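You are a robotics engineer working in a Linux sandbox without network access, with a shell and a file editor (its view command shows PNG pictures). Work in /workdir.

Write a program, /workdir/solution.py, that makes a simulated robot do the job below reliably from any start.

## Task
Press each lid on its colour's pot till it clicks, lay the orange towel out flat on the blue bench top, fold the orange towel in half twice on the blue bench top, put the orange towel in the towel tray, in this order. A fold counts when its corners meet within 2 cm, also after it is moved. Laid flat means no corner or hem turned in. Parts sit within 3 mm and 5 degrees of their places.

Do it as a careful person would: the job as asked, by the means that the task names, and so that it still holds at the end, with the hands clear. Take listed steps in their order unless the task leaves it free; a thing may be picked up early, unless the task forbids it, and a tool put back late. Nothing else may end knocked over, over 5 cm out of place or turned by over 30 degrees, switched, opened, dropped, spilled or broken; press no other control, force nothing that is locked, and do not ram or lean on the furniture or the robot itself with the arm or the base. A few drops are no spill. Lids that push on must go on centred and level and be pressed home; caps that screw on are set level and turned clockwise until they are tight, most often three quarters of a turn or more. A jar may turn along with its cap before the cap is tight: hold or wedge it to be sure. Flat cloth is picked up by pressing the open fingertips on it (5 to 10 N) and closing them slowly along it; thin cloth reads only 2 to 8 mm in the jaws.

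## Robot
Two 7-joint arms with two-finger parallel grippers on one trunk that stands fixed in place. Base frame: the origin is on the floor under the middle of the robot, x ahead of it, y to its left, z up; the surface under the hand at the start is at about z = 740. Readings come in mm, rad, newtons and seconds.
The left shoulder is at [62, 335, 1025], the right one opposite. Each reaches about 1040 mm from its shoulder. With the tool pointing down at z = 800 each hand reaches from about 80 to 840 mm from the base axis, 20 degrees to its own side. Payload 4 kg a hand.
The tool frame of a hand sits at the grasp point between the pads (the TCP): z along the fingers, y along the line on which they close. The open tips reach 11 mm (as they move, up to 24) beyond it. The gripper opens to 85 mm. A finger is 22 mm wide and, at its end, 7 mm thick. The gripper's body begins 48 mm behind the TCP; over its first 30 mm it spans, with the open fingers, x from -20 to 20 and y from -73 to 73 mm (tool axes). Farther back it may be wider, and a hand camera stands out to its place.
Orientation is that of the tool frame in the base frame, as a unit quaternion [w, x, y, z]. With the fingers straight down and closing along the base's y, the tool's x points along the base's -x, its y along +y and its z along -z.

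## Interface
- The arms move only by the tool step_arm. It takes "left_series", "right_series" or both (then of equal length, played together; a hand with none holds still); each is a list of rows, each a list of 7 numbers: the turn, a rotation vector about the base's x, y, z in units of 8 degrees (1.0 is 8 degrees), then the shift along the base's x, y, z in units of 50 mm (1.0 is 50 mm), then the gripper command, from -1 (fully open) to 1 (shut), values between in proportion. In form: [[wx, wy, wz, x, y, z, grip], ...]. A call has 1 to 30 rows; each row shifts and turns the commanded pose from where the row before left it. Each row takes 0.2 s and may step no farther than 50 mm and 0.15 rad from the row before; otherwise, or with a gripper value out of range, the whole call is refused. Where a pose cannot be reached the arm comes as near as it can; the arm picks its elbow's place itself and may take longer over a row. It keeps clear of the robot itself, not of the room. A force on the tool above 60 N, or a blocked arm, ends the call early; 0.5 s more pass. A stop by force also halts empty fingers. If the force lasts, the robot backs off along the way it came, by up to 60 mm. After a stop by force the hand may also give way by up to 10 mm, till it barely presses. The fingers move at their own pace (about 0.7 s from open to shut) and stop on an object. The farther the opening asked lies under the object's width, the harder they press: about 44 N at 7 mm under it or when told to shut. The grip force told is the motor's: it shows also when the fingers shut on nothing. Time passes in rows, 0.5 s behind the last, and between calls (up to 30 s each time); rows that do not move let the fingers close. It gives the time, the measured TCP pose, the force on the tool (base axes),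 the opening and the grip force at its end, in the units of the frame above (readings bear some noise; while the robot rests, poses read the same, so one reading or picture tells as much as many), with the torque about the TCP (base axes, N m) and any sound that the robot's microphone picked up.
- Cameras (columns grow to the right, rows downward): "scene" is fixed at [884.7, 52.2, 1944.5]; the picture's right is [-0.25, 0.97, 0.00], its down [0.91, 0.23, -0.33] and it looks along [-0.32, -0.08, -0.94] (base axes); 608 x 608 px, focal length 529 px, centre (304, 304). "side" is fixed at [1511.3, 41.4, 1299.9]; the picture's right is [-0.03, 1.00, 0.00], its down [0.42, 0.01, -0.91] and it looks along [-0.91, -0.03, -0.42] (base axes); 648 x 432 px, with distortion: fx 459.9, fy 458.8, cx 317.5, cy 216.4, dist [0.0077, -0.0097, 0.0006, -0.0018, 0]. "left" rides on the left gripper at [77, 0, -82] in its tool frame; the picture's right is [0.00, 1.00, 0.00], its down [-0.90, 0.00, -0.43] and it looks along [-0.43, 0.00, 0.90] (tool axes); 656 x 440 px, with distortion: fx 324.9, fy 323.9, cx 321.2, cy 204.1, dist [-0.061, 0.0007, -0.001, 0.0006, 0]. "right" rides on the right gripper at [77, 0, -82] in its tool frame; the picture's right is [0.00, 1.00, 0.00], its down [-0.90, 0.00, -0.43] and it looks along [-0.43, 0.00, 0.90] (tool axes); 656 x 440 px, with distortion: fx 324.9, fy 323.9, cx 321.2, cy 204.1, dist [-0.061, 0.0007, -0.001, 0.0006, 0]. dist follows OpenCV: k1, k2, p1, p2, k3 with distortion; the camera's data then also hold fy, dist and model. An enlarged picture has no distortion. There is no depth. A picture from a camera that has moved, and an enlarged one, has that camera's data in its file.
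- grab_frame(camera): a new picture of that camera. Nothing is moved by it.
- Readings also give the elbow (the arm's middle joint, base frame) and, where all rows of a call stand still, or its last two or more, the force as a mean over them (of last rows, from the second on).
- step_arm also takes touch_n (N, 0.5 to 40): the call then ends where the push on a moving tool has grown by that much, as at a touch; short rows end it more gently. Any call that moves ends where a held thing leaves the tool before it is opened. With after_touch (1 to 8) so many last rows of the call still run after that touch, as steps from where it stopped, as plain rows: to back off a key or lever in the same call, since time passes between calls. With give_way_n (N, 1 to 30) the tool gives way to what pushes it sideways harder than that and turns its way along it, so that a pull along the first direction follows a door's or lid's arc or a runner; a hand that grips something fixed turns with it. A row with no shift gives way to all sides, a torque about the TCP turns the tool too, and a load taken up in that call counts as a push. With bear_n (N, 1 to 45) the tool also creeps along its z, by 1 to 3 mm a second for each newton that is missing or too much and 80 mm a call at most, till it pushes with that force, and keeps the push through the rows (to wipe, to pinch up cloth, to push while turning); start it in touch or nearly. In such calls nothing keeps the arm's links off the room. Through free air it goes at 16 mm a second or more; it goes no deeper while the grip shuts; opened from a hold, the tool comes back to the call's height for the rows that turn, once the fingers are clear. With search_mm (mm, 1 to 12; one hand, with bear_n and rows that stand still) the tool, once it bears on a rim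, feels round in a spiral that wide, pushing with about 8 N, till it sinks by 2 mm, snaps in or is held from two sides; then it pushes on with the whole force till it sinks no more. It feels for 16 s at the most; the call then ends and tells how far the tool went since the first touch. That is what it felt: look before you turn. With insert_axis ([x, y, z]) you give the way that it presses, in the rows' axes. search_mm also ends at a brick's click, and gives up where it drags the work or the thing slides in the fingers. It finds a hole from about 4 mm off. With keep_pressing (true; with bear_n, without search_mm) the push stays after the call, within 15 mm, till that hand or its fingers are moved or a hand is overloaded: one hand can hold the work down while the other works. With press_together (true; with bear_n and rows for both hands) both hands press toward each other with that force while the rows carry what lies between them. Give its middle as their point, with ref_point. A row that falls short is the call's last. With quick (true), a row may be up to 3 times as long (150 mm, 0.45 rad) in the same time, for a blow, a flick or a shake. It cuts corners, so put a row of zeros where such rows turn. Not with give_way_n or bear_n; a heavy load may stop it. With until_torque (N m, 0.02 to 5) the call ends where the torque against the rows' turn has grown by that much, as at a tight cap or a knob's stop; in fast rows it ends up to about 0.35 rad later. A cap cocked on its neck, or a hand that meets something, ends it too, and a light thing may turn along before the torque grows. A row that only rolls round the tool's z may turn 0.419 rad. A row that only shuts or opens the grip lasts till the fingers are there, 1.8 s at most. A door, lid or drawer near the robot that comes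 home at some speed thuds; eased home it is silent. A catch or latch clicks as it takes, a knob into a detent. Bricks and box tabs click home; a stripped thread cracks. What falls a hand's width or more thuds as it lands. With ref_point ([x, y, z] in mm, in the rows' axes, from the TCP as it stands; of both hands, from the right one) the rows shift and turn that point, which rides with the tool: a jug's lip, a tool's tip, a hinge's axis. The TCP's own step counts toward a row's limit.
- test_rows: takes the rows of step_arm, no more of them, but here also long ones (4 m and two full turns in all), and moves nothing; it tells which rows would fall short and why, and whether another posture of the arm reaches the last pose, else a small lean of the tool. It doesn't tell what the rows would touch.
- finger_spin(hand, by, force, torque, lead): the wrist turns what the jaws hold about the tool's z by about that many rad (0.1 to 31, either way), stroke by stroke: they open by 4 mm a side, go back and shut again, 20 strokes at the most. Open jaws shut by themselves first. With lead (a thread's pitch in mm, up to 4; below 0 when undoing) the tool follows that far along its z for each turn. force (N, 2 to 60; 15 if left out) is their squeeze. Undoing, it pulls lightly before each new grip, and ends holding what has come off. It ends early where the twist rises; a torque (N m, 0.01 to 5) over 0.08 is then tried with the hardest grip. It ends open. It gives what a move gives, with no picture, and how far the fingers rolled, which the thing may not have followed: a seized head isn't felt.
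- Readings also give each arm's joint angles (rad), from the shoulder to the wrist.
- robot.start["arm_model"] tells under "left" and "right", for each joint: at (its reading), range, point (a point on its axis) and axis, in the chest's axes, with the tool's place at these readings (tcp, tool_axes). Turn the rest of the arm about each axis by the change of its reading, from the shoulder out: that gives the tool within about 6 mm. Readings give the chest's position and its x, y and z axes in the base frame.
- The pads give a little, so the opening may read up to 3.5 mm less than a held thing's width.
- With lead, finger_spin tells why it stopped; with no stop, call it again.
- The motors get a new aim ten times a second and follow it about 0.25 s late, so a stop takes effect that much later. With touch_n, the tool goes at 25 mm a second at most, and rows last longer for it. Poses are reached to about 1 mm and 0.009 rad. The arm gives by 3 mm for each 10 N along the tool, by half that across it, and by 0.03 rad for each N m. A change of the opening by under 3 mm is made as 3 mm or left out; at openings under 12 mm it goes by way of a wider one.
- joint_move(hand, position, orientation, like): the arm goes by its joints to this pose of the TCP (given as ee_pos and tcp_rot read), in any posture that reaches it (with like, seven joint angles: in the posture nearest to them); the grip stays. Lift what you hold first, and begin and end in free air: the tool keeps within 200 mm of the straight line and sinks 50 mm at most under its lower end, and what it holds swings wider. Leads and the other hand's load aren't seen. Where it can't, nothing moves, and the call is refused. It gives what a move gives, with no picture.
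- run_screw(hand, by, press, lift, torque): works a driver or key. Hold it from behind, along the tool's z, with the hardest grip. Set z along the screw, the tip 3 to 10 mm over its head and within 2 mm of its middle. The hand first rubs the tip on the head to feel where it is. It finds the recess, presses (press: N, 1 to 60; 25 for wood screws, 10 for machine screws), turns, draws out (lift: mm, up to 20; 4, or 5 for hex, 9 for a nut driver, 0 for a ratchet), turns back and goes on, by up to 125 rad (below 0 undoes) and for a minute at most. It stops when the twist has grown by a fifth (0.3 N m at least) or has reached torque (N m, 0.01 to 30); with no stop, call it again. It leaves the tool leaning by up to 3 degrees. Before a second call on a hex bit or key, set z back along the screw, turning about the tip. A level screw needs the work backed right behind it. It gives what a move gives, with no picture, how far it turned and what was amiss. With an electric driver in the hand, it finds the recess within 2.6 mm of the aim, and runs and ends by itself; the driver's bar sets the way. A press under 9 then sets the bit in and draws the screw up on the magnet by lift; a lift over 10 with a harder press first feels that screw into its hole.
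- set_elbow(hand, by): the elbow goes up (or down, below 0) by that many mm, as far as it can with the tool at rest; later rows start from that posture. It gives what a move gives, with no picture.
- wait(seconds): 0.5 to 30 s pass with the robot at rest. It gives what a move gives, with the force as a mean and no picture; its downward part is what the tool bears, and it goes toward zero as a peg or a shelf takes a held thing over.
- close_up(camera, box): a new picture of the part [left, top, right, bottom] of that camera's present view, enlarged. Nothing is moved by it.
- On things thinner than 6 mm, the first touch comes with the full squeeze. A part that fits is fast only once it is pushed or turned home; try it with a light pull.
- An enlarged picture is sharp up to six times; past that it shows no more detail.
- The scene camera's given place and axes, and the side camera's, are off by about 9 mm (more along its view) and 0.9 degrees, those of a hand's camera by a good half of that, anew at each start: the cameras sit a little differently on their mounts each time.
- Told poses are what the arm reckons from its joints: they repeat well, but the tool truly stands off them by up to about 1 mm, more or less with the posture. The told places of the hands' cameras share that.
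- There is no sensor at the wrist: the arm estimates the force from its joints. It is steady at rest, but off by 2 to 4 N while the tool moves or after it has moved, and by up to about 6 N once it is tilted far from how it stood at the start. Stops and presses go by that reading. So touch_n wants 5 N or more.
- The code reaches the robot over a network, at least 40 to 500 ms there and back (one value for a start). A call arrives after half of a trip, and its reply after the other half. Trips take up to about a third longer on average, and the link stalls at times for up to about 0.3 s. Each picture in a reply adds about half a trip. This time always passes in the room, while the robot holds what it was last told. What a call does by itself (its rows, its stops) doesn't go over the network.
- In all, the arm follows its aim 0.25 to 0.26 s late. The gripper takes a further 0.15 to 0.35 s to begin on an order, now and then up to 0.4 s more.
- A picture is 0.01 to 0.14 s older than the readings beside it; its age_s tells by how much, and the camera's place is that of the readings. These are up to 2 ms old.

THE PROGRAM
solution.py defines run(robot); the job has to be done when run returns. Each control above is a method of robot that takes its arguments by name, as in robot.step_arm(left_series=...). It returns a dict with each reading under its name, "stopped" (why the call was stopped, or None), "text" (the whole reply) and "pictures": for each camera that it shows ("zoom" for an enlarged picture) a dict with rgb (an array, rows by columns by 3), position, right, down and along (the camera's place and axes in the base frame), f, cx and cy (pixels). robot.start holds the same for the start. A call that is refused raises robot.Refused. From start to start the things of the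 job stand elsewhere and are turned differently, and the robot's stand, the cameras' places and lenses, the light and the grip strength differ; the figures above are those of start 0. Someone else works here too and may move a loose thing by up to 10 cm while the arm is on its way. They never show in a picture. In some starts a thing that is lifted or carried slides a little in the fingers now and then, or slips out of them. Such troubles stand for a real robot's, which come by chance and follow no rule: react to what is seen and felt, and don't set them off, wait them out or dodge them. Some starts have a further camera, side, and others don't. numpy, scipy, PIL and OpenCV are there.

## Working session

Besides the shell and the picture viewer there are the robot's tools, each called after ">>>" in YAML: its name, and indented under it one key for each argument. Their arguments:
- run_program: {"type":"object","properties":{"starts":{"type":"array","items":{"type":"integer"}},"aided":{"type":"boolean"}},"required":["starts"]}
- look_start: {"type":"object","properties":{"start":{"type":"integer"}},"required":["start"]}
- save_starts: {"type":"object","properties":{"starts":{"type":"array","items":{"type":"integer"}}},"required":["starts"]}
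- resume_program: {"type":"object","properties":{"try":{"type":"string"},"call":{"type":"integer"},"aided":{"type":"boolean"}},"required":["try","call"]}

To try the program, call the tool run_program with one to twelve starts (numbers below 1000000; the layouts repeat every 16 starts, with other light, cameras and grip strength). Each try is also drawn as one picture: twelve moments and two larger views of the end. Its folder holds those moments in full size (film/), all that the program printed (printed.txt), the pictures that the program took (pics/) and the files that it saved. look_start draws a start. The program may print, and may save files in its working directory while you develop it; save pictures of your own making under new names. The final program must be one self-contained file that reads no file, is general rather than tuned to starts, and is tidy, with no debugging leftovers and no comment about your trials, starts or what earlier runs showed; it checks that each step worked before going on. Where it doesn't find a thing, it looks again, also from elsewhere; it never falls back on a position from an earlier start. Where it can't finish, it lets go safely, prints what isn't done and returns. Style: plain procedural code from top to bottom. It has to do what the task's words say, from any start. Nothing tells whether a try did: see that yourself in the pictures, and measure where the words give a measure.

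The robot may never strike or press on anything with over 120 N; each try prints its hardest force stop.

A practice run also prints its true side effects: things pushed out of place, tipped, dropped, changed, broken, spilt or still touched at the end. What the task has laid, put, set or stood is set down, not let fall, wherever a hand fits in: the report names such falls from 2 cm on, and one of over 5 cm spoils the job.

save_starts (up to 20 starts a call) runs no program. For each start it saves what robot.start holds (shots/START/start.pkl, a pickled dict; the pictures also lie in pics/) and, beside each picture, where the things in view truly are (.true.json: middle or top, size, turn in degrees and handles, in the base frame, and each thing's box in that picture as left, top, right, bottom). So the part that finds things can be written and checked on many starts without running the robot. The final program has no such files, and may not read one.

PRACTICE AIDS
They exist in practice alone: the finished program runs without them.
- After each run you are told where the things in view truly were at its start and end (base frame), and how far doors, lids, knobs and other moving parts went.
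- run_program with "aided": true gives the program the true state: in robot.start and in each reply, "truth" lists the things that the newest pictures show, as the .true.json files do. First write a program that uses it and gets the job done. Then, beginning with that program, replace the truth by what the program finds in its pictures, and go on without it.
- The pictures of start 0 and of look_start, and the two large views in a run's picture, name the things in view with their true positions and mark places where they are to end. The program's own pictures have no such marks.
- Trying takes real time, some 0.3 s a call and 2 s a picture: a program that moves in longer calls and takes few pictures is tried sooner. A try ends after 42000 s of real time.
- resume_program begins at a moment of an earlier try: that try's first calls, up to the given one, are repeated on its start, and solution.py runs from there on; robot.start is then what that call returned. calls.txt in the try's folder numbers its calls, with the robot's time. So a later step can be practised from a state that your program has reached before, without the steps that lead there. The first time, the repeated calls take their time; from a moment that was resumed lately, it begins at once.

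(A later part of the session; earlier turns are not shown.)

```bash
cd /workdir; for s in 103 106 108 110 105; do echo "=== $s"; grep -n '^##' runs/038_start$s/trace.txt | sed -n '/STAGE flat/,$p' | cut -c1-260; done
```

```text
=== 103
596:## STAGE flat
597:## shape [560. -30.] 0 [433.4 288.8] [4.7 3.4] [3.3 1.8 3.4 0.5] 1.4
608:## undisturbed [np.float64(0.991), np.float64(1.0)]
624:## pinched left [559.  97.] w 2.5 g 21.5 lean 4 twist 180
625:## pinched right [ 556. -157.] w 2.5 g 22.3 lean 4 twist 180
634:## REPORT hanging hems 289 295 sides 17 7 diag 295 289 top 987.0 open 0.07 [[233, -174, 30], [234, 115, 28], [235, 121, 31], [217, -173, 26]]
644:## REPORT laid hems 295 298 sides 3 5 diag 300 293 top 762.0 open 0.49 [[358, -175, 1], [361, 120, 1], [362, 125, 2], [356, -173, 2]]
649:## REPORT released hems 295 298 sides 3 5 diag 300 293 top 751.0 open 0.5 [[360, -175, 1], [363, 120, 1], [364, 125, 2], [358, -173, 3]]
657:## REPORT overview hems 295 298 sides 3 5 diag 300 293 top 751.0 open 0.5 [[360, -175, 1], [363, 120, 1], [364, 125, 2], [358, -173, 3]]
658:## STAGE fold1
659:## shape [468. -28.] 89 [293.5 208.8] [3.9 1.1] [3.6 3.  0.7 0.9] 1.3
670:## undisturbed [np.float64(1.0), np.float64(1.0)]
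687:## pinched left [554. -29.] w 2.5 g 22.3 lean 0 twist 0
688:## pinched right [381. -27.] w 2.5 g 22.0 lean 12 twist -180
706:## pinched left [554. -29.] w 3.1 g 22.1 lean 0 twist 0
707:## pinched right [381. -27.] w 4.0 g 21.9 lean 12 twist 180
716:## REPORT hanging hems 2 18 sides 13 10 diag 13 13 top 920.0 open 0.07 [[370, 164, 30], [368, 165, 31], [362, 170, 38], [368, 153, 37]]
726:## REPORT laid hems 6 19 sides 15 5 diag 7 21 top 789.0 open 0.23 [[366, 62, 2], [366, 68, 3], [361, 66, 4], [363, 47, 1]]
731:## REPORT released hems 6 19 sides 15 6 diag 7 21 top 767.0 open 0.27 [[366, 62, 2], [366, 68, 3], [360, 66, 4], [363, 47, 1]]
739:## REPORT overview hems 6 19 sides 15 6 diag 7 21 top 767.0 open 0.27 [[366, 62, 2], [366, 68, 3], [360, 66, 4], [363, 47, 1]]
740:## STAGE fold2
746:## tray [630. 355.] -11 [301. 241.]
747:## shape [469.  -8.] 1 [211.2 152.5] [1.7 3.8] [4.3 2.7 0.3 2.5] 1.2
758:## undisturbed [np.float64(0.967), np.float64(1.0)]
771:## pinched left [557. -72.] w 3.1 g 16.1 lean 0 twist 0
772:## pinched right [384. -77.] w 2.8 g 2.2 lean 12 twist 180
792:## REPORT overview hems 6 11 sides 14 15 diag 10 20 top 762.0 open 0.27 [[371, 69, 3], [374, 74, 3], [363, 64, 5], [368, 55, 1]]
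793:## shape [470.  -7.] -1 [211.6 154.4] [8.6 4.7] [4.7 9.9 5.2 4.3] 1.3
804:## undisturbed [np.float64(0.949), np.float64(1.0)]
812:## REPORT overview hems 6 11 sides 14 15 diag 10 20 top 762.0 open 0.27 [[371, 69, 3], [374, 74, 3], [363, 64, 5], [368, 55, 1]]
813:## shape [470.  -7.] -1 [211.6 154.6] [8.8 5.3] [ 3.9 10.1  5.1  4.1] 1.2
824:## undisturbed [np.float64(0.945), np.float64(1.0)]
832:## REPORT overview hems 6 11 sides 14 15 diag 10 20 top 762.0 open 0.27 [[371, 69, 3], [374, 74, 3], [363, 64, 5], [368, 55, 1]]
833:## shape [470.  -7.] -1 [211.4 154.3] [8.8 5. ] [ 3.8 10.   4.9  4.2] 1.4
844:## undisturbed [np.float64(0.941), np.float64(1.0)]
852:## REPORT overview hems 6 11 sides 14 15 diag 10 20 top 762.0 open 0.27 [[371, 69, 3], [374, 74, 3], [363, 64, 5], [368, 55, 1]]
853:## LOST [' "solution.py", line 1519, in see_to_towel\n    put_in_tray(plan)\n    ~~~~~~~~~~~^^^^^^\n  ', ' "solution.py", line 1504, in put_in_tray\n    raise Lost\n<run_path>.Lost\n']
865:## REPORT overview hems 6 11 sides 14 15 diag 10 20 top 762.0 open 0.27 [[371, 69, 3], [374, 74, 3], [363, 64, 5], [368, 55, 1]]
866:## shape [469.  -8.] 0 [208.9 152.5] [11.5  4.9] [4.4 9.8 5.7 5.3] 1.5
=== 106
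565:## STAGE flat
566:## shape [607. -90.] 0 [431.7 286.7] [3.6 8.3] [3.7 3.9 3.8 1.4] 1.5
577:## undisturbed [np.float64(1.0), np.float64(1.0)]
593:## pinched left [612.  37.] w 2.4 g 34.6 lean 4 twist 180
594:## pinched right [ 611. -217.] w 2.8 g 5.1 lean 4 twist 180
603:## REPORT hanging hems 287 288 sides 9 27 diag 293 282 top 984.0 open 0.09 [[248, 51, 30], [239, -236, 30], [265, -242, 29], [254, 46, 35]]
613:## REPORT laid hems 293 296 sides 3 4 diag 295 294 top 759.0 open 0.49 [[401, 49, 8], [401, -244, 9], [404, -246, 9], [403, 50, 6]]
618:## REPORT released hems 293 296 sides 4 3 diag 295 294 top 752.0 open 0.51 [[402, 48, 8], [406, -245, 9], [408, -247, 9], [405, 49, 6]]
626:## REPORT overview hems 293 296 sides 4 3 diag 295 294 top 752.0 open 0.51 [[402, 48, 8], [406, -245, 9], [408, -247, 9], [405, 49, 6]]
627:## STAGE fold1
628:## shape [510. -95.] -89 [291.5 215.7] [2.1 2.7] [0.8 0.6 3.6 1.1] 1.2
639:## undisturbed [np.float64(1.0), np.float64(1.0)]
656:## pinched left [596. -94.] w 4.8 g 6.8 lean 0 twist 0
657:## pinched right [423. -96.] w 2.4 g 34.8 lean 12 twist 180
675:## pinched left [596. -94.] w 5.2 g 5.5 lean 0 twist 0
676:## pinched right [423. -96.] w 4.4 g 3.9 lean 12 twist 180
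685:## REPORT hanging hems 40 36 sides 39 20 diag 44 49 top 920.0 open 0.06 [[393, 130, 49], [405, 95, 34], [414, 105, 19], [420, 140, 23]]
695:## REPORT laid hems 9 18 sides 38 28 diag 33 33 top 790.0 open 0.23 [[391, -18, 3], [400, -17, 3], [409, 9, 1], [415, 8, 18]]
700:## REPORT released hems 9 17 sides 38 28 diag 33 32 top 768.0 open 0.28 [[391, -21, 4], [400, -20, 3], [409, 6, 1], [415, 5, 17]]
708:## REPORT overview hems 9 17 sides 38 28 diag 33 32 top 768.0 open 0.28 [[391, -21, 4], [400, -20, 3], [409, 6, 1], [415, 5, 17]]
709:## STAGE fold2
715:## tray [670. 255.] 0 [299. 236.]
716:## shape [502. -74.] 1 [215.7 159.5] [ 6.1 22.3] [ 2.8 21.4  4.8  1. ] 3.1
717:## LOST [' "solution.py", line 1519, in see_to_towel\n    put_in_tray(plan)\n    ~~~~~~~~~~~^^^^^^\n  ', ' "solution.py", line 1504, in put_in_tray\n    raise Lost\n<run_path>.Lost\n']
729:## REPORT overview hems 9 17 sides 38 28 diag 33 32 top 768.0 open 0.28 [[391, -21, 4], [400, -20, 3], [409, 6, 1], [415, 5, 17]]
730:## shape [502. -73.] 1 [215.2 157.3] [ 1.1 23.6] [ 9.1 20.6  4.8  0.8] 4.4
=== 108
824:## STAGE flat
825:## shape [608. -96.] 0 [430.1 287.5] [2.5 2.5] [3.2 3.3 3.1 0.4] 1.9
836:## undisturbed [np.float64(1.0), np.float64(1.0)]
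852:## pinched left [606.  31.] w 2.4 g 42.7 lean 4 twist -180
853:## pinched right [ 605. -223.] w 2.0 g 42.6 lean 4 twist -180
862:## REPORT hanging hems 291 292 sides 13 15 diag 295 288 top 984.0 open 0.06 [[289, -244, 31], [291, 47, 27], [277, 51, 28], [277, -241, 26]]
872:## REPORT laid hems 296 295 sides 2 2 diag 296 295 top 759.0 open 0.49 [[402, -245, 1], [404, 51, 1], [403, 51, 3], [401, -244, 2]]
877:## REPORT released hems 296 295 sides 2 2 diag 296 295 top 752.0 open 0.51 [[404, -245, 1], [408, 51, 1], [407, 51, 3], [403, -244, 2]]
885:## REPORT overview hems 296 295 sides 2 2 diag 296 295 top 752.0 open 0.51 [[404, -245, 1], [408, 51, 1], [407, 51, 3], [403, -244, 2]]
886:## STAGE fold1
887:## shape [507. -96.] 89 [290.8 208.4] [3.5 0.1] [4.4 3.8 0.6 0.5] 1.4
898:## undisturbed [np.float64(1.0), np.float64(1.0)]
914:## pinched left [594. -97.] w 5.2 g 9.0 lean 0 twist 0
915:## pinched right [421. -95.] w 2.4 g 42.7 lean 12 twist 180
933:## pinched left [594. -97.] w 3.6 g 42.9 lean 0 twist 0
934:## pinched right [421. -95.] w 3.6 g 42.4 lean 12 twist 180
943:## REPORT hanging hems 3 22 sides 23 41 diag 39 25 top 919.0 open 0.07 [[418, 97, 18], [417, 98, 15], [396, 102, 50], [405, 89, 35]]
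953:## REPORT laid hems 9 6 sides 25 38 diag 29 34 top 790.0 open 0.22 [[410, 2, 3], [414, 10, 1], [395, -23, 1], [401, -21, 1]]
958:## REPORT released hems 9 6 sides 25 39 diag 30 34 top 768.0 open 0.28 [[412, 1, 4], [416, 9, 2], [396, -24, 1], [402, -22, 1]]
966:## REPORT overview hems 9 6 sides 25 39 diag 30 34 top 768.0 open 0.28 [[412, 1, 4], [416, 9, 2], [396, -24, 1], [402, -22, 1]]
967:## STAGE fold2
973:## tray [666. 262.] -5 [300. 239.]
974:## shape [506. -77.] -1 [214.5 158.1] [10.4 24. ] [ 9.1 16.3  4.   2. ] 3.2
975:## LOST [' "solution.py", line 1519, in see_to_towel\n    put_in_tray(plan)\n    ~~~~~~~~~~~^^^^^^\n  ', ' "solution.py", line 1504, in put_in_tray\n    raise Lost\n<run_path>.Lost\n']
987:## REPORT overview hems 9 6 sides 25 39 diag 30 34 top 768.0 open 0.28 [[412, 1, 4], [416, 9, 2], [396, -24, 1], [402, -22, 1]]
988:## shape [507. -77.] -1 [215.4 156.2] [ 9.3 23.2] [10.8 14.4  4.6  1.4] 2.6
=== 110
563:## STAGE flat
564:## shape [ 521. -121.] 0 [431.8 287.7] [3.1 8.1] [3.5 3.1 5.2 1.1] 1.6
575:## undisturbed [np.float64(0.957), np.float64(1.0)]
591:## pinched left [530.   6.] w 2.5 g 30.6 lean 4 twist -180
592:## pinched right [ 526. -248.] w 2.5 g 30.7 lean 4 twist 180
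601:## REPORT hanging hems 293 291 sides 18 5 diag 298 286 top 983.0 open 0.08 [[220, 27, 27], [216, -266, 28], [216, -271, 30], [236, 19, 27]]
611:## REPORT laid hems 296 296 sides 8 10 diag 302 290 top 759.0 open 0.5 [[357, 28, 5], [357, -268, 3], [365, -274, 1], [361, 22, 1]]
616:## REPORT released hems 295 295 sides 8 9 diag 301 290 top 756.0 open 0.51 [[376, 35, 5], [360, -260, 3], [367, -266, 1], [380, 29, 1]]
624:## REPORT overview hems 295 295 sides 8 9 diag 301 290 top 756.0 open 0.51 [[376, 35, 5], [360, -260, 3], [367, -266, 1], [380, 29, 1]]
625:## STAGE fold1
626:## shape [ 473. -121.] 87 [292.9 216.5] [5.1 2.6] [2.9 6.3 1.9 9.4] 1.4
637:## undisturbed [np.float64(1.0), np.float64(1.0)]
654:## pinched left [ 559. -126.] w 3.9 g 31.0 lean 0 twist 0
655:## pinched right [ 387. -116.] w 2.5 g 31.2 lean 12 twist -180
673:## pinched left [ 559. -126.] w 4.8 g 8.0 lean 0 twist 0
674:## pinched right [ 387. -116.] w 3.6 g 30.6 lean 12 twist 180
683:## REPORT hanging hems 20 5 sides 44 26 diag 45 24 top 919.0 open 0.07 [[358, 88, 51], [371, 86, 36], [384, 83, 14], [386, 87, 17]]
693:## REPORT laid hems 14 4 sides 42 29 diag 39 32 top 789.0 open 0.23 [[354, -53, 7], [366, -49, 1], [377, -22, 1], [380, -20, 2]]
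698:## REPORT released hems 14 2 sides 42 30 diag 40 31 top 766.0 open 0.28 [[356, -55, 7], [368, -51, 1], [380, -24, 1], [382, -23, 2]]
706:## REPORT overview hems 14 2 sides 42 30 diag 40 31 top 766.0 open 0.28 [[356, -55, 7], [368, -51, 1], [380, -24, 1], [382, -23, 2]]
707:## STAGE fold2
713:## tray [573. 280.] -13 [301. 238.]
714:## shape [ 470. -106.] 0 [215.1 160.1] [17.  18.6] [ 1.7 21.4  3.9  2.3] 4.2
715:## LOST [' "solution.py", line 1519, in see_to_towel\n    put_in_tray(plan)\n    ~~~~~~~~~~~^^^^^^\n  ', ' "solution.py", line 1504, in put_in_tray\n    raise Lost\n<run_path>.Lost\n']
727:## REPORT overview hems 14 2 sides 42 30 diag 40 31 top 766.0 open 0.28 [[356, -55, 7], [368, -51, 1], [380, -24, 1], [382, -23, 2]]
728:## shape [ 468. -107.] 0 [212.7 157.1] [18.5 16.1] [ 3.  21.1  4.7  5.7] 4.2
=== 105
549:## STAGE flat
550:## shape [555. -90.] 1 [430.4 287.8] [0.1 3.7] [4.  2.7 7.2 0.4] 1.5
561:## undisturbed [np.float64(1.0), np.float64(1.0)]
577:## pinched left [554.  37.] w 2.9 g 7.3 lean 4 twist -180
578:## pinched right [ 553. -217.] w 2.5 g 31.7 lean 4 twist 180
587:## REPORT hanging hems 288 286 sides 13 8 diag 295 279 top 985.0 open 0.07 [[233, -233, 27], [232, 55, 27], [228, 62, 28], [225, -224, 31]]
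597:## REPORT laid hems 294 292 sides 8 6 diag 300 286 top 760.0 open 0.49 [[360, -238, 1], [358, 56, 1], [358, 62, 3], [358, -230, 3]]
602:## REPORT released hems 294 292 sides 8 6 diag 300 286 top 752.0 open 0.5 [[364, -238, 1], [362, 56, 1], [361, 62, 3], [362, -230, 3]]
610:## REPORT overview hems 294 292 sides 8 6 diag 300 286 top 752.0 open 0.5 [[364, -238, 1], [362, 56, 1], [361, 62, 3], [362, -230, 3]]
611:## STAGE fold1
612:## shape [465. -88.] -90 [291.7 208.2] [3.1 0.7] [0.5 0.4 3.9 6. ] 1.4
623:## undisturbed [np.float64(1.0), np.float64(1.0)]
639:## pinched left [551. -87.] w 4.0 g 32.2 lean 0 twist 0
640:## pinched right [378. -88.] w 2.9 g 5.5 lean 12 twist -180
658:## pinched left [551. -87.] w 4.0 g 31.7 lean 0 twist 0
659:## pinched right [378. -88.] w 2.9 g 31.7 lean 12 twist -180
680:## REPORT overview hems 292 250 sides 7 41 diag 257 285 top 759.0 open 0.5 [[353, -218, 1], [372, 73, 1], [349, 39, 1], [352, -211, 3]]
681:## shape [460. -81.] -89 [291.3 208.7] [0.9 0.5] [ 8.1  7.4 21.9  1.8] 2.6
682:## LOST [' "solution.py", line 1517, in see_to_towel\n    plan = fold_again(plan)\n  ', ' "solution.py", line 1456, in fold_again\n    raise Lost\n<run_path>.Lost\n']
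694:## REPORT overview hems 292 250 sides 7 41 diag 257 285 top 759.0 open 0.5 [[353, -218, 1], [372, 73, 1], [349, 39, 1], [352, -211, 3]]
695:## shape [460. -80.] 91 [290.5 207.9] [1.9 4.8] [21.2  2.3  8.9  1.8] 2.4
```

```bash
cd /workdir; for s in 102 108; do echo "=== $s"; grep -n '^##' runs/038_start$s/trace.txt | grep -E 'seated|inject|lid |pot |calib' | cut -c1-200; done; cat dev/show.py; ls runs/038_start108 runs/038_start108/pics | head -40
```

```text
=== 102
59:## calib right 18 [-1.1 -2.7  3.4] [ 0.1  -0.27 -0.01] rms 0.1 [[354.6, -300.6], [430.5, -300.4], [506.5, -300.3], [582.3, -300.2]]
99:## calib left 19 [-0.4 -1.8  2.8] [ 0.31 -0.16 -0.61] rms 0.87 [[354.6, -300.6], [430.5, -300.4], [506.5, -300.3], [582.4, -300.2]]
107:## lid red [ 731.8 -423.5] [ 731.8 -423.5  763.7    0.    -0.   172.5   64. ]
125:## pot red [ 354.6 -300.6] [ 353.82127044 -300.31706738]
126:## inject [ 1.3 -1.3]
138:## seated 8.1 [-2.5  1.4]
170:## lid yellow [ 544.4 -399.8] [ 544.4 -399.8  763.7    0.    -0.   122.4   64. ]
188:## pot yellow [ 430.5 -300.4] [ 429.90738092 -299.88528826]
189:## inject [1.6 0.8]
197:## seated 7.7 [-0.5  0.1]
228:## lid green [ 557.  -502.8] [ 557.  -502.8  763.7    0.    -0.   161.3   64. ]
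245:## pot green [ 506.5 -300.3] [ 505.7693641  -300.43609124]
246:## inject [-1.7 -0.6]
258:## seated 9.2 [1.7 0.9]
268:## lid purple [ 448.7 -428.5] [ 448.7 -428.5  763.7    0.    -0.   166.4   64. ]
286:## pot purple [ 582.4 -300.2] [ 581.65755563 -300.27884164]
287:## inject [ 1.7 -0.6]
299:## seated 5.7 [-1.3  1. ]
329:## lid purple [ 538.9 -365.3] [ 538.9 -365.3  763.7    0.    -0.    96.4   64. ]
345:## lid purple [ 538.8 -365.5] [ 538.8 -365.5  763.7    0.    -0.    96.3   64. ]
361:## lid purple [ 538.8 -365.5] [ 538.8 -365.5  763.7    0.    -0.    96.3   64. ]
377:## lid purple [ 539.  -365.3] [ 539.  -365.3  763.7    0.    -0.    96.4   64. ]
393:## lid purple [ 538.9 -365.2] [ 538.9 -365.2  763.7    0.    -0.    96.4   64. ]
409:## lid purple [ 539.  -365.2] [ 539.  -365.2  763.7    0.    -0.    96.4   64. ]
425:## lid purple [ 538.9 -365.4] [ 538.9 -365.4  763.7    0.    -0.    96.3   64. ]
441:## lid purple [ 539.  -365.4] [ 539.  -365.4  763.7    0.    -0.    96.4   64. ]
457:## lid purple [ 539.1 -365.3] [ 539.1 -365.3  763.7    0.    -0.    96.4   64. ]
473:## lid purple [ 539.  -365.5] [ 539.  -365.5  763.7    0.    -0.    96.3   64. ]
489:## lid purple [ 538.9 -365.5] [ 538.9 -365.5  763.7    0.    -0.    96.3   64. ]
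505:## lid purple [ 538.7 -365.3] [ 538.7 -365.3  763.7    0.    -0.    96.4   64. ]
521:## lid purple [ 538.8 -365.3] [ 538.8 -365.3  763.7    0.    -0.    96.4   64. ]
537:## lid purple [ 539.  -365.2] [ 539.  -365.2  763.7    0.    -0.    96.4   64. ]
553:## lid purple [ 539.  -365.2] [ 539.  -365.2  763.7    0.    -0.    96.4   64. ]
569:## lid purple [ 538.8 -365.3] [ 538.8 -365.3  763.7    0.    -0.    96.4   64. ]
585:## lid purple [ 539.  -365.3] [ 539.  -365.3  763.7    0.    -0.    96.4   64. ]
601:## lid purple [ 538.8 -365.4] [ 538.8 -365.4  763.7    0.    -0.    96.4   64. ]
617:## lid purple [ 539.1 -365.4] [ 539.1 -365.4  763.7    0.    -0.    96.3   64. ]
=== 108
49:## calib right 18 [-5.8  2.7 12.2] [-0.13  0.38  0.14] rms 0.11 [[455.9, -350.9], [531.9, -350.9], [607.8, -350.9], [683.5, -351.0]]
89:## calib left 19 [ 1.3 -2.2 -4.9] [-0.4  -0.57 -0.32] rms 0.45 [[455.9, -350.9], [531.9, -350.9], [607.8, -350.9], [683.5, -351.0]]
97:## lid red [ 488.  -456.7] [ 488.  -456.7  763.7    0.    -0.   134.1   64. ]
115:## pot red [ 455.9 -350.9] [ 454.75361196 -350.90384948]
116:## inject [ 0.5 -1.7]
128:## seated 7.5 [0.1 2.2]
160:## lid yellow [ 776.4 -409.5] [ 7.742e+02 -4.092e+02  7.648e+02  6.000e+00 -6.000e-01  1.740e+02
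179:## pot yellow [ 531.9 -350.9] [ 531.11966815 -351.25577763]
180:## inject [ 0.  -1.8]
192:## seated 7.5 [-1.3  3.3]
227:## lid green [ 695.1 -499.9] [ 695.1 -499.9  763.7    0.    -0.   165.4   64. ]
245:## pot green [ 607.8 -350.9] [ 606.92407367 -351.49247827]
246:## inject [-0.7 -1.7]
258:## seated 5.7 [1.3 2.5]
303:## lid green [ 635.1 -459. ] [ 635.1 -459.   763.7    0.    -0.   167.8   64. ]
319:## lid green [ 634.8 -458.9] [ 634.8 -458.9  763.7    0.    -0.   167.8   64. ]
335:## lid green [ 634.8 -458.9] [ 634.8 -458.9  763.7    0.    -0.   167.8   64. ]
351:## lid green [ 634.8 -458.6] [ 634.8 -458.6  763.7    0.    -0.   167.8   64. ]
367:## lid green [ 634.8 -458.8] [ 634.8 -458.8  763.7    0.    -0.   167.8   64. ]
383:## lid green [ 634.9 -459.4] [ 634.9 -459.4  763.7    0.    -0.   167.8   64. ]
399:## lid green [ 634.9 -458.8] [ 634.9 -458.8  763.7    0.    -0.   167.8   64. ]
415:## lid green [ 635.  -458.7] [ 635.  -458.7  763.7    0.    -0.   167.8   64. ]
436:## lid green [ 634.9 -458.3] [ 634.9 -458.3  763.7    0.    -0.   167.9   64. ]
452:## lid green [ 635.  -458.7] [ 635.  -458.7  763.7    0.    -0.   167.8   64. ]
468:## lid green [ 635.  -458.7] [ 635.  -458.7  763.7    0.    -0.   167.8   64. ]
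484:## lid green [ 634.9 -459.1] [ 634.9 -459.1  763.7    0.    -0.   167.8   64. ]
500:## lid green [ 634.9 -458.7] [ 634.9 -458.7  763.7    0.    -0.   167.8   64. ]
516:## lid green [ 634.9 -458.9] [ 634.9 -458.9  763.7    0.    -0.   167.8   64. ]
532:## lid green [ 635.  -458.8] [ 635.  -458.8  763.7    0.    -0.   167.8   64. ]
548:## lid green [ 634.8 -458.8] [ 634.8 -458.8  763.7    0.    -0.   167.8   64. ]
564:## lid green [ 635.  -458.8] [ 635.  -458.8  763.7    0.    -0.   167.8   64. ]
580:## lid green [ 634.9 -459.4] [ 634.9 -459.4  763.7    0.    -0.   167.7   64. ]
596:## lid green [ 634.8 -458.8] [ 634.8 -458.8  763.7    0.    -0.   167.8   64. ]
"""show.py RUN a-b,c cols size: plans (or raw pictures for fixed cameras) of shots"""
import sys; sys.path.insert(0,'/workdir/dev')
from viz import *
cols=int(sys.argv[2]); size=int(sys.argv[3]); ims=[]
for item in sys.argv[1].split(' '):
    run,sel=item.split(':'); raw=sel.endswith('r'); sel=sel.rstrip('r')
    for f in sorted(glob.glob(f'/workdir/runs/{run}/shot_*.pkl')):
        n=int(f[-7:-4])
        if any(int(p.split('-')[0])<=n<=int(p.split('-')[-1]) for p in sel.split(',')):
            v=shot(f)
            if v['hand'] in s.HANDS and not raw: ims.append(draw(v,size))
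            else:
                im=(v['rgb'][...,::-1]*255).astype(np.uint8)
                if v['hand']=='side' and im.shape[1]==648: im=im[:,108:540]
                k=size/max(im.shape[:2]); im=cv2.resize(im,None,fx=k,fy=k,interpolation=cv2.INTER_AREA); H=size if not raw else int(size*0.68)+1; im=im[:H]
                im=cv2.copyMakeBorder(im,0,H-im.shape[0],0,size-im.shape[1],0); cv2.putText(im,v['name'],(4,16),0,.5,(0,255,255),2); ims.append(im)
grid(ims,cols); print(len(ims))
runs/038_start108:
calls.txt
film
film.png
pics
printed.txt
shot_006.pkl
shot_009.pkl
shot_012.pkl
shot_015.pkl
shot_018.pkl
shot_021.pkl
shot_024.pkl
shot_027.pkl
shot_030.pkl
shot_035.pkl
shot_038.pkl
shot_041.pkl
shot_044.pkl
shot_047.pkl
shot_051.pkl
shot_054.pkl
shot_059.pkl
shot_076.pkl
shot_079.pkl
shot_084.pkl
shot_102.pkl
shot_105.pkl
shot_110.pkl
shot_120.pkl
shot_123.pkl
shot_126.pkl
shot_129.pkl
shot_132.pkl
shot_135.pkl
shot_138.pkl
shot_141.pkl
shot_144.pkl
shot_147.pkl
shot_150.pkl
```

```bash
cd /workdir; sed -n '286,346p' runs/038_start102/trace.txt | cut -c1-330; echo; sed -n '245,305p' runs/038_start108/trace.txt | cut -c1-330
```

```text
## pot purple [ 582.4 -300.2] [ 581.65755563 -300.27884164]
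## inject [ 1.7 -0.6]
130 step bring_lid<cap_pot<cap_pots right=5 t=205.3 real=615
     r [584.6, -300.4, 812.7] F=[0.5, -0.2, 1.6] w=48.8 g=36.4 q=[2.7, -1.0, 2.2, 1.6, 0.9, 1.1, -0.6]
     purple pot lid ([586.0, -301.0, 795.0], 0)
131 step seat_lid<cap_pot<cap_pots right=8 touch=6 t=207.1 real=619
     r [584.7, -300.7, 809.8] F=[0.6, 0.3, 0.4] w=48.8 g=36.1 q=[2.7, -1.0, 2.2, 1.6, 0.9, 1.1, -0.6]
     !! stopped in row 5 (right hand): the force on the tool changed by as much as was asked; the commanded pose now lies on the row's line, as far along as the tool got
     purple pot lid ([586.0, -301.0, 792.0], 1)
132 step seat_lid<cap_pot<cap_pots right=2 bear_=10 searc=4 inser=[0, 0, -1] t=212.2 real=634
     r [582.8, -299.8, 804.0] F=[0.3, 0.3, 0.2] w=48.8 g=36.7 q=[2.7, -1.0, 2.2, 1.6, 0.9, 1.1, -0.6]
     !! the right tool went since the first touch: [-2.1, 1.0, -5.7] | stopped in row 2 (right hand): it sank and bears again, or is held from two sides; the commanded pose is now the measured one
     purple pot lid ([584.0, -300.0, 786.0], 7)
## seated 5.7 [-1.3  1. ]
133 step put_lid_back<cap_pot<cap_pots right=11 t=215.0 real=643
     r [448.4, -427.8, 780.5] F=[0.6, -0.7, -0.5] w=64.0 g=0.0 q=[2.3, -0.8, 2.3, 2.0, 0.9, 0.8, -0.8]
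     purple pot lid ([540.0, -365.0, 746.0], 180)
134 step put_lid_back<cap_pot<cap_pots right=7 touch=6 t=217.1 real=648
     r [448.7, -429.2, 761.1] F=[0.7, 0.8, 0.1] w=64.0 g=0.1 q=[2.3, -0.9, 2.3, 2.0, 1.0, 0.7, -0.9]
135 step set_opening<cap_pot<cap_pots right=1 t=217.9 real=650
     r [448.6, -429.5, 761.3] F=[0.9, 0.6, 0.2] w=64.0 g=0.1 q=[2.3, -0.9, 2.3, 2.0, 1.0, 0.7, -0.9]
136 step cap_pot<cap_pots right=2 t=219.0 real=652
     r [448.8, -429.5, 852.0] F=[0.9, 0.6, -1.5] w=64.0 g=0.0 q=[2.2, -0.7, 2.1, 2.0, 0.8, 0.9, -0.7]
137 step cross<travel<pick_lid right=3 t=220.3 real=654
     r [448.2, -427.8, 853.0] F=[0.7, -0.1, -1.6] w=84.8 g=0.0 q=[2.2, -0.7, 2.1, 2.0, 0.8, 0.9, -0.7]
138 step snap<pick_lid<cap_pot right=1 t=221.2 real=655
     r [448.2, -427.9, 853.4] F=[0.5, 0.1, -1.7] w=84.8 g=0.1 q=[2.2, -0.7, 2.1, 2.0, 0.8, 0.9, -0.7]
139 grab snap<pick_lid<cap_pot<cap_pots camer=right
140 step cross<travel<look right=12 t=224.5 real=664
     r [422.4, -457.0, 874.6] F=[1.2, 1.6, 0.2] w=84.8 g=0.0 q=[1.6, -1.0, 1.6, 2.1, 0.9, 0.9, 0.4]
141 step snap<look right=1 t=225.4 real=667
     r [422.4, -457.1, 874.4] F=[1.0, 1.7, 0.5] w=84.8 g=0.1 q=[1.6, -1.0, 1.6, 2.1, 0.9, 0.9, 0.4]
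142 grab snap<look<pick_lid camer=right
143 step cross<travel<pick_lid right=21 t=230.5 real=676
     r [537.9, -364.6, 853.5] F=[1.5, 0.0, -0.7] w=84.8 g=0.1 q=[2.6, -0.7, 2.5, 1.7, 0.5, 0.9, -1.8]
144 step snap<pick_lid<cap_pot right=1 t=231.4 real=677
     r [537.8, -364.7, 853.8] F=[1.5, -0.2, -0.7] w=84.8 g=0.1 q=[2.6, -0.7, 2.5, 1.7, 0.5, 0.9, -1.8]
145 grab snap<pick_lid<cap_pot<cap_pots camer=right
146 step cross<travel<look right=22 t=236.7 real=688
     r [517.1, -399.0, 874.5] F=[0.3, 0.9, -0.7] w=84.8 g=0.0 q=[1.9, -1.1, 1.7, 1.9, 0.9, 1.0, 0.5]
147 step snap<look right=1 t=237.6 real=691
     r [517.2, -398.8, 874.4] F=[0.5, 0.8, -0.6] w=84.8 g=0.0 q=[1.9, -1.1, 1.7, 1.9, 0.9, 1.0, 0.5]
148 grab snap<look<pick_lid camer=right
## lid purple [ 538.9 -365.3] [ 538.9 -365.3  763.7    0.    -0.    96.4   64. ]
149 step cross<travel<pick_lid right=23 t=243.2 real=704
     r [537.8, -365.0, 787.0] F=[1.1, -0.1, -0.9] w=64.0 g=0.1 q=[2.7, -0.8, 2.6, 1.7, 0.6, 0.8, -1.8]
150 step snap<pick_lid<cap_pot right=1 t=244.0 real=706
     r [537.9, -365.2, 787.8] F=[1.2, -0.2, -0.7] w=64.0 g=0.0 q=[2.7, -0.8, 2.6, 1.7, 0.6, 0.8, -1.8]
151 grab snap<pick_lid<cap_pot<cap_pots camer=right
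152 step cross<travel<pick_lid right=4 t=246.3 real=711
     r [539.3, -364.6, 853.6] F=[0.3, 0.1, 0.0] w=84.8 g=0.0 q=[2.6, -0.7, 2.5, 1.7, 0.5, 0.9, -1.8]
153 step snap<pick_lid<cap_pot right=1 t=247.1 real=713
     r [539.3, -364.6, 853.8] F=[0.3, 0.0, 0.1] w=84.8 g=0.0 q=[2.6, -0.7, 2.5, 1.7, 0.5, 0.9, -1.8]
154 grab snap<pick_lid<cap_pot<cap_pots camer=right
155 step cross<travel<look right=22 t=252.5 real=724
     r [518.2, -398.4, 873.9] F=[0.6, 0.0, 1.1] w=84.8 g=0.1 q=[1.9, -1.1, 1.7, 1.9, 1.0, 1.0, 0.5]
156 step snap<look right=1 t=253.3 real=727
     r [518.4, -398.4, 874.0] F=[0.5, -0.1, 1.3] w=84.8 g=0.1 q=[1.9, -1.1, 1.7, 1.9, 1.0, 1.0, 0.5]
157 grab snap<look<pick_lid camer=right
## lid purple [ 538.8 -365.5] [ 538.8 -365.5  763.7    0.    -0.    96.3   64. ]
158 step cross<travel<pick_lid right=23 t=258.9 real=741

## pot green [ 607.8 -350.9] [ 606.92407367 -351.49247827]
## inject [-0.7 -1.7]
111 step bring_lid<cap_pot<cap_pots right=4 t=168.2 real=516
     r [607.5, -352.8, 812.2] F=[-1.1, -1.0, 0.2] w=48.4 g=42.2 q=[0.1, 0.8, 0.2, 1.4, -0.2, 0.9, 0.1]
     green pot lid ([608.0, -353.0, 793.0], 0)
112 step seat_lid<cap_pot<cap_pots right=8 touch=6 t=169.7 real=522
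     r [607.8, -352.6, 811.5] F=[-1.7, -2.2, 1.4] w=48.4 g=41.9 q=[0.1, 0.8, 0.2, 1.4, -0.2, 0.9, 0.1]
     !! stopped in row 4 (right hand): the force on the tool changed by as much as was asked; the commanded pose now lies on the row's line, as far along as the tool got
     green pot lid ([608.0, -353.0, 792.0], 0)
113 step seat_lid<cap_pot<cap_pots right=2 bear_=10 searc=4 inser=[0, 0, -1] t=174.3 real=543
     r [608.4, -350.1, 804.0] F=[-1.7, 0.2, 0.6] w=48.4 g=42.2 q=[0.1, 0.8, 0.2, 1.5, -0.2, 0.9, 0.1]
     !! the right tool went since the first touch: [0.3, 2.6, -7.4] | stopped in row 2 (right hand): it sank and bears again, or is held from two sides; the commanded pose is now the measured one
     green pot lid ([608.0, -350.0, 785.0], 0)
## seated 5.7 [1.3 2.5]
114 step put_lid_back<cap_pot<cap_pots right=10 t=176.9 real=551
     r [695.2, -499.3, 780.7] F=[-0.2, -1.0, -0.7] w=64.4 g=0.2 q=[-0.2, 1.1, 0.2, 0.9, -0.2, 1.2, 0.1]
     green pot lid ([635.0, -457.0, 746.0], 180)
115 step put_lid_back<cap_pot<cap_pots right=7 touch=6 t=179.0 real=557
     r [695.2, -500.0, 760.9] F=[-0.4, -1.0, -1.0] w=64.4 g=0.0 q=[-0.2, 1.1, 0.2, 0.9, -0.2, 1.1, 0.1]
116 step set_opening<cap_pot<cap_pots right=1 t=179.8 real=559
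     r [695.3, -500.0, 760.8] F=[-0.2, -1.0, -1.0] w=64.4 g=0.1 q=[-0.2, 1.1, 0.2, 0.9, -0.2, 1.1, 0.1]
117 step cap_pot<cap_pots right=2 t=181.7 real=563
     r [695.2, -499.6, 849.4] F=[0.5, -1.3, 0.1] w=64.4 g=0.1 q=[-0.2, 1.0, 0.2, 0.9, -0.2, 1.3, 0.1]
118 step cross<travel<pick_lid right=3 t=184.2 real=569
     r [695.6, -501.5, 854.4] F=[0.2, -0.4, 0.3] w=85.3 g=0.0 q=[-0.2, 1.0, 0.2, 0.8, -0.2, 1.3, 0.1]
119 step snap<pick_lid<cap_pot right=1 t=185.0 real=571
     r [695.6, -500.5, 854.6] F=[0.0, 0.0, -0.3] w=85.3 g=0.1 q=[-0.2, 1.0, 0.2, 0.8, -0.2, 1.3, 0.1]
120 grab snap<pick_lid<cap_pot<cap_pots camer=right
121 step cross<travel<look right=12 t=188.3 real=580
     r [668.2, -527.3, 874.6] F=[0.2, -2.2, 0.8] w=85.3 g=0.0 q=[-0.6, 0.9, -0.2, 1.2, -0.2, 1.0, 1.4]
122 step snap<look right=1 t=189.2 real=583
     r [667.7, -528.4, 874.8] F=[-1.5, -1.3, -0.4] w=85.3 g=0.1 q=[-0.6, 0.9, -0.2, 1.2, -0.2, 1.0, 1.4]
123 grab snap<look<pick_lid camer=right
124 step cross<travel<look right=21 t=194.4 real=595
     r [684.7, -463.2, 874.9] F=[1.5, 0.5, 0.7] w=85.3 g=0.0 q=[0.3, 0.9, 0.7, 1.2, -0.2, 1.0, -1.1]
125 step snap<look right=1 t=195.2 real=597
     r [684.5, -463.5, 874.7] F=[1.5, 0.5, 0.8] w=85.3 g=0.1 q=[0.3, 0.9, 0.7, 1.2, -0.2, 1.0, -1.1]
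126 grab snap<look<pick_lid camer=right
127 step cross<travel<look right=11 t=198.4 real=604
     r [656.7, -489.3, 1065.2] F=[1.0, -1.1, 0.3] w=85.3 g=0.0 q=[-0.0, 0.5, 0.4, 1.3, -0.2, 1.0, 0.2]
128 step snap<look<find_lid right=1 t=199.2 real=606
     r [656.8, -489.5, 1065.2] F=[1.4, -1.5, 0.8] w=85.3 g=0.1 q=[-0.0, 0.5, 0.4, 1.3, -0.2, 1.0, 0.2]
129 grab snap<look<find_lid<pick_lid camer=right
130 step cross<travel<look right=6 t=201.8 real=614
     r [442.2, -411.6, 1064.7] F=[-0.1, -0.6, 0.6] w=85.3 g=0.0 q=[0.1, -0.1, 0.3, 2.0, 0.0, 0.9, -0.0]
131 step snap<look<find_lid right=1 t=202.7 real=616
     r [442.7, -412.0, 1064.5] F=[-0.6, -1.1, 0.7] w=85.3 g=0.0 q=[0.1, -0.1, 0.3, 2.0, 0.0, 0.9, -0.0]
132 grab snap<look<find_lid<pick_lid camer=right
133 step cross<travel<pick_lid right=8 t=205.2 real=621
     r [633.4, -458.8, 853.2] F=[0.6, -1.5, -1.2] w=85.3 g=0.0 q=[-0.1, 0.8, 0.3, 1.2, -0.3, 1.1, 0.2]
134 step snap<pick_lid<cap_pot right=1 t=206.1 real=623
     r [633.2, -458.7, 853.5] F=[-0.2, -0.5, 0.3] w=85.3 g=0.1 q=[-0.1, 0.8, 0.3, 1.2, -0.3, 1.1, 0.2]
135 grab snap<pick_lid<cap_pot<cap_pots camer=right
136 step cross<travel<look right=12 t=209.4 real=632
     r [608.2, -486.9, 874.2] F=[-1.2, -1.7, -0.9] w=85.3 g=0.1 q=[-0.6, 0.7, -0.2, 1.5, -0.3, 0.9, 1.5]
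137 step snap<look right=1 t=210.3 real=635
     r [608.3, -486.9, 874.0] F=[-1.2, -1.5, -0.9] w=85.3 g=0.1 q=[-0.6, 0.7, -0.2, 1.5, -0.3, 0.9, 1.5]
138 grab snap<look<pick_lid camer=right
## lid green [ 635.1 -459. ] [ 635.1 -459.   763.7    0.    -0.   167.8   64. ]
139 step cross<travel<pick_lid right=13 t=213.8 real=642
     r [634.1, -459.5, 788.0] F=[-0.8, -0.1, -1.2] w=64.4 g=0.0 q=[-0.1, 0.9, 0.3, 1.3, -0.3, 1.0, 0.2]
```

```bash
cd /workdir; sed -n '634,700p' runs/038_start106/trace.txt | cut -c1-300; cat src/*trace* 2>/dev/null | head -5; cat build.py; ls dev
```

```text
     l [597.4, -93.2, 806.2] F=[-0.8, 0.1, 0.0] w=40.0 g=0.1 q=[0.6, 1.2, -0.3, 0.7, 0.3, 1.3, -0.8]
250 grab snap<undisturbed<hover<touch_down camer=left
251 step snap<undisturbed<hover right=1 t=513.8 real=2714
     r [418.1, -95.2, 807.5] F=[0.1, 1.2, 1.1] w=40.4 g=0.1 q=[0.6, 0.6, -0.2, 2.1, 0.6, 0.4, -1.2]
252 grab snap<undisturbed<hover<touch_down camer=right
## undisturbed [np.float64(1.0), np.float64(1.0)]
253 step touch_down<pinch<pinch_both_layers left_=2 right=2 t=515.8 real=2722
     l [596.3, -93.3, 776.5] F=[-1.4, 0.0, 0.7] w=40.0 g=0.1 q=[0.6, 1.2, -0.3, 0.7, 0.3, 1.2, -0.8]
     r [418.8, -95.7, 778.0] F=[0.5, 0.7, 0.0] w=40.4 g=0.1 q=[0.6, 0.6, -0.1, 2.1, 0.6, 0.3, -1.2]
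254 step touch_down<pinch<pinch_both_layers left_=4 right=4 touch=6 t=517.8 real=2754
     l [596.8, -94.6, 764.7] F=[-1.2, 0.3, 2.0] w=40.0 g=0.4 q=[0.6, 1.2, -0.3, 0.7, 0.3, 1.2, -0.8]
     r [419.6, -95.3, 766.2] F=[0.7, 1.1, 0.9] w=40.4 g=0.6 q=[0.6, 0.7, -0.1, 2.1, 0.6, 0.3, -1.3]
     !! stopped in row 4 (right hand): the force on the tool changed by as much as was asked; the commanded pose now lies on the row's line, as far along as the tool got
     towel [[403, 48, 748], [406, -245, 749], [408, -247, 749], [405, 49, 746]] open=0.51 top=752.0
255 step work_fingers<pinch<pinch_both_layers left_=10 right=10 bear_=9 t=527.2 real=3111
     l [597.4, -96.3, 765.9] F=[-1.8, -1.0, 9.5] w=5.2 g=7.3 q=[0.6, 1.2, -0.3, 0.7, 0.3, 1.2, -0.8]
     r [421.3, -94.3, 767.4] F=[1.4, 0.9, 9.7] w=2.4 g=34.9 q=[0.6, 0.7, -0.1, 2.1, 0.6, 0.3, -1.3]
     towel [[398, 21, 744], [403, -225, 749], [405, -227, 750], [412, 36, 753]] open=0.45 top=762.0
256 step ease_up<pinch<pinch_both_layers left_=6 right=6 t=529.2 real=3189
     l [597.0, -93.7, 772.0] F=[-0.7, -0.2, -1.6] w=4.8 g=6.8 q=[0.6, 1.2, -0.3, 0.7, 0.3, 1.2, -0.8]
     r [420.4, -95.5, 776.9] F=[0.2, -0.1, -1.4] w=2.4 g=34.8 q=[0.6, 0.6, -0.1, 2.1, 0.6, 0.3, -1.2]
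     towel [[393, 19, 742], [405, -228, 749], [408, -230, 750], [410, 39, 752]] open=0.47 top=769.0
## pinched left [596. -94.] w 4.8 g 6.8 lean 0 twist 0
## pinched right [423. -96.] w 2.4 g 34.8 lean 12 twist 180
257 step set_opening<pinch_both_layers<fold_again left_=1 right=1 t=530.8 real=3210
     l [597.0, -93.8, 772.3] F=[-0.7, -0.1, -1.6] w=44.0 g=0.0 q=[0.6, 1.2, -0.3, 0.7, 0.3, 1.2, -0.8]
     r [420.2, -95.5, 776.9] F=[0.0, 0.1, -1.2] w=43.6 g=0.1 q=[0.6, 0.6, -0.1, 2.1, 0.6, 0.3, -1.2]
     towel [[393, 22, 742], [406, -232, 749], [409, -234, 750], [410, 42, 752]] open=0.47 top=767.0
258 step pinch_both_layers<fold_again<see_to_towel left_=4 right=4 touch=6 t=532.7 real=3245
     l [597.2, -93.8, 764.1] F=[-1.1, 0.4, 1.6] w=44.0 g=0.1 q=[0.6, 1.2, -0.3, 0.7, 0.3, 1.2, -0.8]
     r [419.6, -94.6, 766.1] F=[-1.0, 1.0, 2.1] w=43.6 g=0.2 q=[0.6, 0.7, -0.1, 2.1, 0.6, 0.3, -1.3]
     !! stopped in row 4 (right hand): the force on the tool changed by as much as was asked; the commanded pose now lies on the row's line, as far along as the tool got
     towel [[394, 23, 742], [406, -232, 749], [409, -234, 749], [411, 43, 752]] open=0.47 top=767.0
259 step work_fingers<pinch_both_layers<fold_again left_=11 right=11 bear_=7 t=541.0 real=3474
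     l [598.6, -94.9, 766.1] F=[-1.6, 0.2, 7.1] w=5.6 g=6.8 q=[0.6, 1.2, -0.3, 0.7, 0.3, 1.2, -0.8]
     r [421.3, -94.6, 767.8] F=[1.7, 0.7, 7.7] w=5.2 g=5.3 q=[0.6, 0.7, -0.1, 2.1, 0.6, 0.3, -1.3]
     towel [[396, 4, 743], [408, -215, 748], [412, -220, 752], [414, 26, 753]] open=0.42 top=775.0
260 step ease_up<pinch_both_layers<fold_again left_=6 right=6 t=543.0 real=3538
     l [597.6, -93.7, 774.7] F=[-0.7, -1.1, -1.3] w=5.2 g=5.5 q=[0.6, 1.2, -0.3, 0.7, 0.3, 1.3, -0.8]
     r [420.3, -95.5, 778.7] F=[0.5, 1.4, -2.1] w=4.4 g=3.9 q=[0.6, 0.6, -0.1, 2.1, 0.6, 0.3, -1.2]
     towel [[392, 3, 742], [408, -214, 748], [412, -220, 752], [412, 25, 754]] open=0.42 top=785.0
## pinched left [596. -94.] w 5.2 g 5.5 lean 0 twist 0
## pinched right [423. -96.] w 4.4 g 3.9 lean 12 twist 180
261 step carry<hoist<lay_folded left_=2 right=2 t=544.2 real=3576
     l [597.5, -93.8, 794.9] F=[-2.5, 0.3, -1.6] w=5.2 g=5.5 q=[0.6, 1.2, -0.3, 0.7, 0.3, 1.3, -0.8]
     r [419.9, -95.1, 798.5] F=[0.9, 0.9, -2.5] w=4.4 g=3.9 q=[0.6, 0.6, -0.1, 2.1, 0.6, 0.4, -1.2]
     towel [[392, -3, 742], [408, -207, 748], [412, -213, 752], [412, 19, 754]] open=0.4 top=804.0
262 step carry<hoist<lay_folded left_=13 right=13 t=547.7 real=3680
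     l [596.1, 112.6, 913.8] F=[-0.9, -1.1, 1.1] w=5.2 g=6.2 q=[0.2, 0.8, -0.4, 1.2, 0.3, 1.2, -0.6]
     r [418.8, 112.4, 915.3] F=[0.0, 0.4, -0.2] w=4.4 g=4.1 q=[0.8, 0.7, -0.3, 1.4, 0.4, 1.0, -1.2]
     towel [[393, 130, 789], [405, 95, 774], [414, 105, 759], [420, 140, 763]] open=0.06 top=920.0
## REPORT hanging hems 40 36 sides 39 20 diag 44 49 top 920.0 open 0.06 [[393, 130, 49], [405, 95, 34], [414, 105, 19], [420, 140, 23]]
263 step carry<lay_folded<fold_again left_=4 right=4 t=549.3 real=3724
     l [595.9, 112.0, 895.9] F=[-1.3, 0.6, 0.8] w=5.2 g=5.6 q=[0.2, 0.8, -0.4, 1.2, 0.3, 1.2, -0.6]
     r [419.0, 111.9, 898.0] F=[1.2, 1.1, -0.3] w=4.4 g=3.4 q=[0.8, 0.7, -0.3, 1.4, 0.4, 1.0, -1.3]
     towel [[392, 121, 771], [404, 93, 757], [413, 91, 745], [419, 126, 742]] open=0.06 top=903.0
264 grab side_view<lay_folded<fold_again<see_to_towel camer=side
265 step carry<lay_folded<fold_again left_=15 right=15 t=554.4 real=3840
     l [595.6, -114.0, 784.5] F=[-1.1, -0.2, 0.4] w=5.2 g=5.6 q=[0.6, 1.2, -0.3, 0.6, 0.3, 1.3, -0.8]
     r [419.2, -113.9, 785.2] F=[1.1, 2.2, -1.4] w=4.8 g=4.3 q=[0.5, 0.6, -0.1, 2.1, 0.6, 0.3, -1.2]
     towel [[391, -18, 743], [400, -17, 743], [409, 9, 741], [415, 8, 758]] open=0.23 top=790.0
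## REPORT laid hems 9 18 sides 38 28 diag 33 33 top 790.0 open 0.23 [[391, -18, 3], [400, -17, 3], [409, 9, 1], [415, 8, 18]]
266 step leave_crease<fold_again<see_to_towel left_=6 right=6 t=557.3 real=3894
     l [595.3, -120.9, 837.5] F=[-0.9, -0.7, 0.0] w=30.0 g=0.0 q=[0.6, 1.1, -0.3, 0.6, 0.3, 1.4, -0.8]
     r [419.3, -121.9, 840.0] F=[0.0, 1.1, -0.9] w=29.6 g=0.2 q=[0.4, 0.5, -0.2, 2.1, 0.5, 0.5, -1.1]
     towel [[391, -21, 744], [400, -20, 743], [409, 6, 741], [415, 5, 757]] open=0.28 top=768.0
## REPORT released hems 9 17 sides 38 28 diag 33 32 top 768.0 open 0.28 [[391, -21, 4], [400, -20, 3], [409, 6, 1], [415, 5, 17]]
"""build.py [final] [runfile]: joins src/*.py into solution.py"""
import sys,glob,re
final='final' in sys.argv
alt=[a for a in sys.argv[1:] if a.endswith('.py')]
files=sorted(glob.glob('/workdir/src/[0-9]*.py'))
text=''.join(open(f).read() for f in files)+''.join('\n\n'+open(f).read() for f in alt)
if final: text=''.join(l for l in text.splitlines(True) if not l.rstrip().endswith('#dev'))
else: text=text.replace('import cv2\n',"import sys; sys.path.insert(0,'/workdir/dev')\nfrom tracer import Trace\nnote=lambda *a:None\nimport cv2\n",1)
open('/workdir/solution.py','w').write(text)
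compile(text,'solution.py','exec'); print(len(text.splitlines()),'lines')
__pycache__
brief.py
calib.pkl
calib.py
calib2.py
common.py
crop.py
dry.py
exp1.py
exp10.py
exp11.py
exp12.py
exp13.py
exp14.py
exp2.py
exp3.py
exp4.py
exp5.py
exp6.py
exp7.py
exp8.py
exp9.py
expA.py
grips.py
layouts.py
lib.py
lidstat.py
mounts.pkl
ov.py
pinches.py
prof.py
pstat.py
reach.py
shapetest.py
sheet.py
show.py
story.py
tracer.py
traytest.py
tri.py
tri2.py
viz.py
who.py
zoom.py
```

```bash
cd /workdir; cat dev/trace.py dev/common.py 2>/dev/null; for s in 103 105 106 108 110; do echo $s; grep -B12 'STAGE fold1' runs/038_start$s/trace.txt | grep -E '^[0-9]+ ' | tail -3 | cut -c1-150; done
```

```text
def truth(name):
    for t in state['reply'].get('truth',[]):
        if t['name']==name: return t
def own(): return np.array(truth('orange towel')['own_corners'])
def dev_zone():
    import os,json,glob
    n=int(os.getcwd().split('start')[-1]); state['n']=n; T={}
    for f in sorted(glob.glob(f'/workdir/shots/{n%16}/pics/*.true.json')):
        d=json.load(open(f)); T.update({t['name']:t for t in (d if isinstance(d,list) else d['things'])})
    b=T['blue bench top']['top']; t=T['tray']; a=np.radians(t['yaw'])
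    edge=t['top'][1]-120*abs(np.sin(a))-150*abs(np.cos(a))
    state['near']=b[0]-359; state['middle']=(edge+b[1]-270)/2; state['T']=T; state['rack']=(np.array([state['near']+199,b[1]-300]),heading(0),np.array([152,30]))
    state['tray']=(np.array(t['top'][:2]),heading(wrap(t['yaw']+90,180)),np.array([150,120])); state['twist']={h:180 for h in HANDS}; state['deadline']=1e9
def dev_start(robot,resume=False):
    import pickle
    robot = Trace(robot); globals()['note'] = robot.note
    if resume:
        state.update(robot=robot,reply=robot.start,told='')
        for h in HANDS:
            aim[h]=pose((0,0),0,bearing(h,reading(h,'ee_pos'))+180,0 if thickness(h)<12 else thickness(h)); adopt_measured_pose(h)
    else: take_over(robot)
    dev_zone(); M=pickle.load(open('/workdir/dev/mounts.pkl','rb'))
    if state['n'] in M: mount.update(M[state['n']])
    else: survey()
def rel(tag,mid=None,line=None):
    if mid is None: mid,_,line=held_line()
    o=own(); a=heading(line); note('REL',tag,[(round((p[:2]-mid)@a),round((p[:2]-mid)@left_of(a)),round(p[2]-740)) for p in o],'most',round(max(length(p-q) for p in o for q in o)),'flat',round(max(length((p-q)[:2]) for p in o for q in o)),'top',truth('orange towel')['top_z'],[(thickness(h),float(reading(h,'grasp_force')),float(reading(h,'ft_force')[2])) for h in HANDS])
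def pics():
    for h in HANDS: state['robot'].grab_frame(camera=h)
    side_view()
103
265 step cross<travel<look left_=7 t=461.2 real=2826
266 step snap<look<look_down left_=1 t=462.1 real=2828
267 grab snap<look<look_down<overview camer=left
105
246 step cross<travel<look left_=7 t=422.6 real=2505
247 step snap<look<look_down left_=1 t=423.4 real=2507
248 grab snap<look<look_down<overview camer=left
106
244 step cross<travel<look left_=7 t=502.2 real=2679
245 step snap<look<look_down left_=1 t=503.2 real=2682
246 grab snap<look<look_down<overview camer=left
108
402 step cross<travel<look left_=7 t=644.2 real=3768
403 step snap<look<look_down left_=1 t=645.0 real=3771
404 grab snap<look<look_down<overview camer=left
110
243 step cross<travel<look right=7 t=450.0 real=2559
244 step snap<look<look_down right=1 t=450.8 real=2561
245 grab snap<look<look_down<overview camer=right
```

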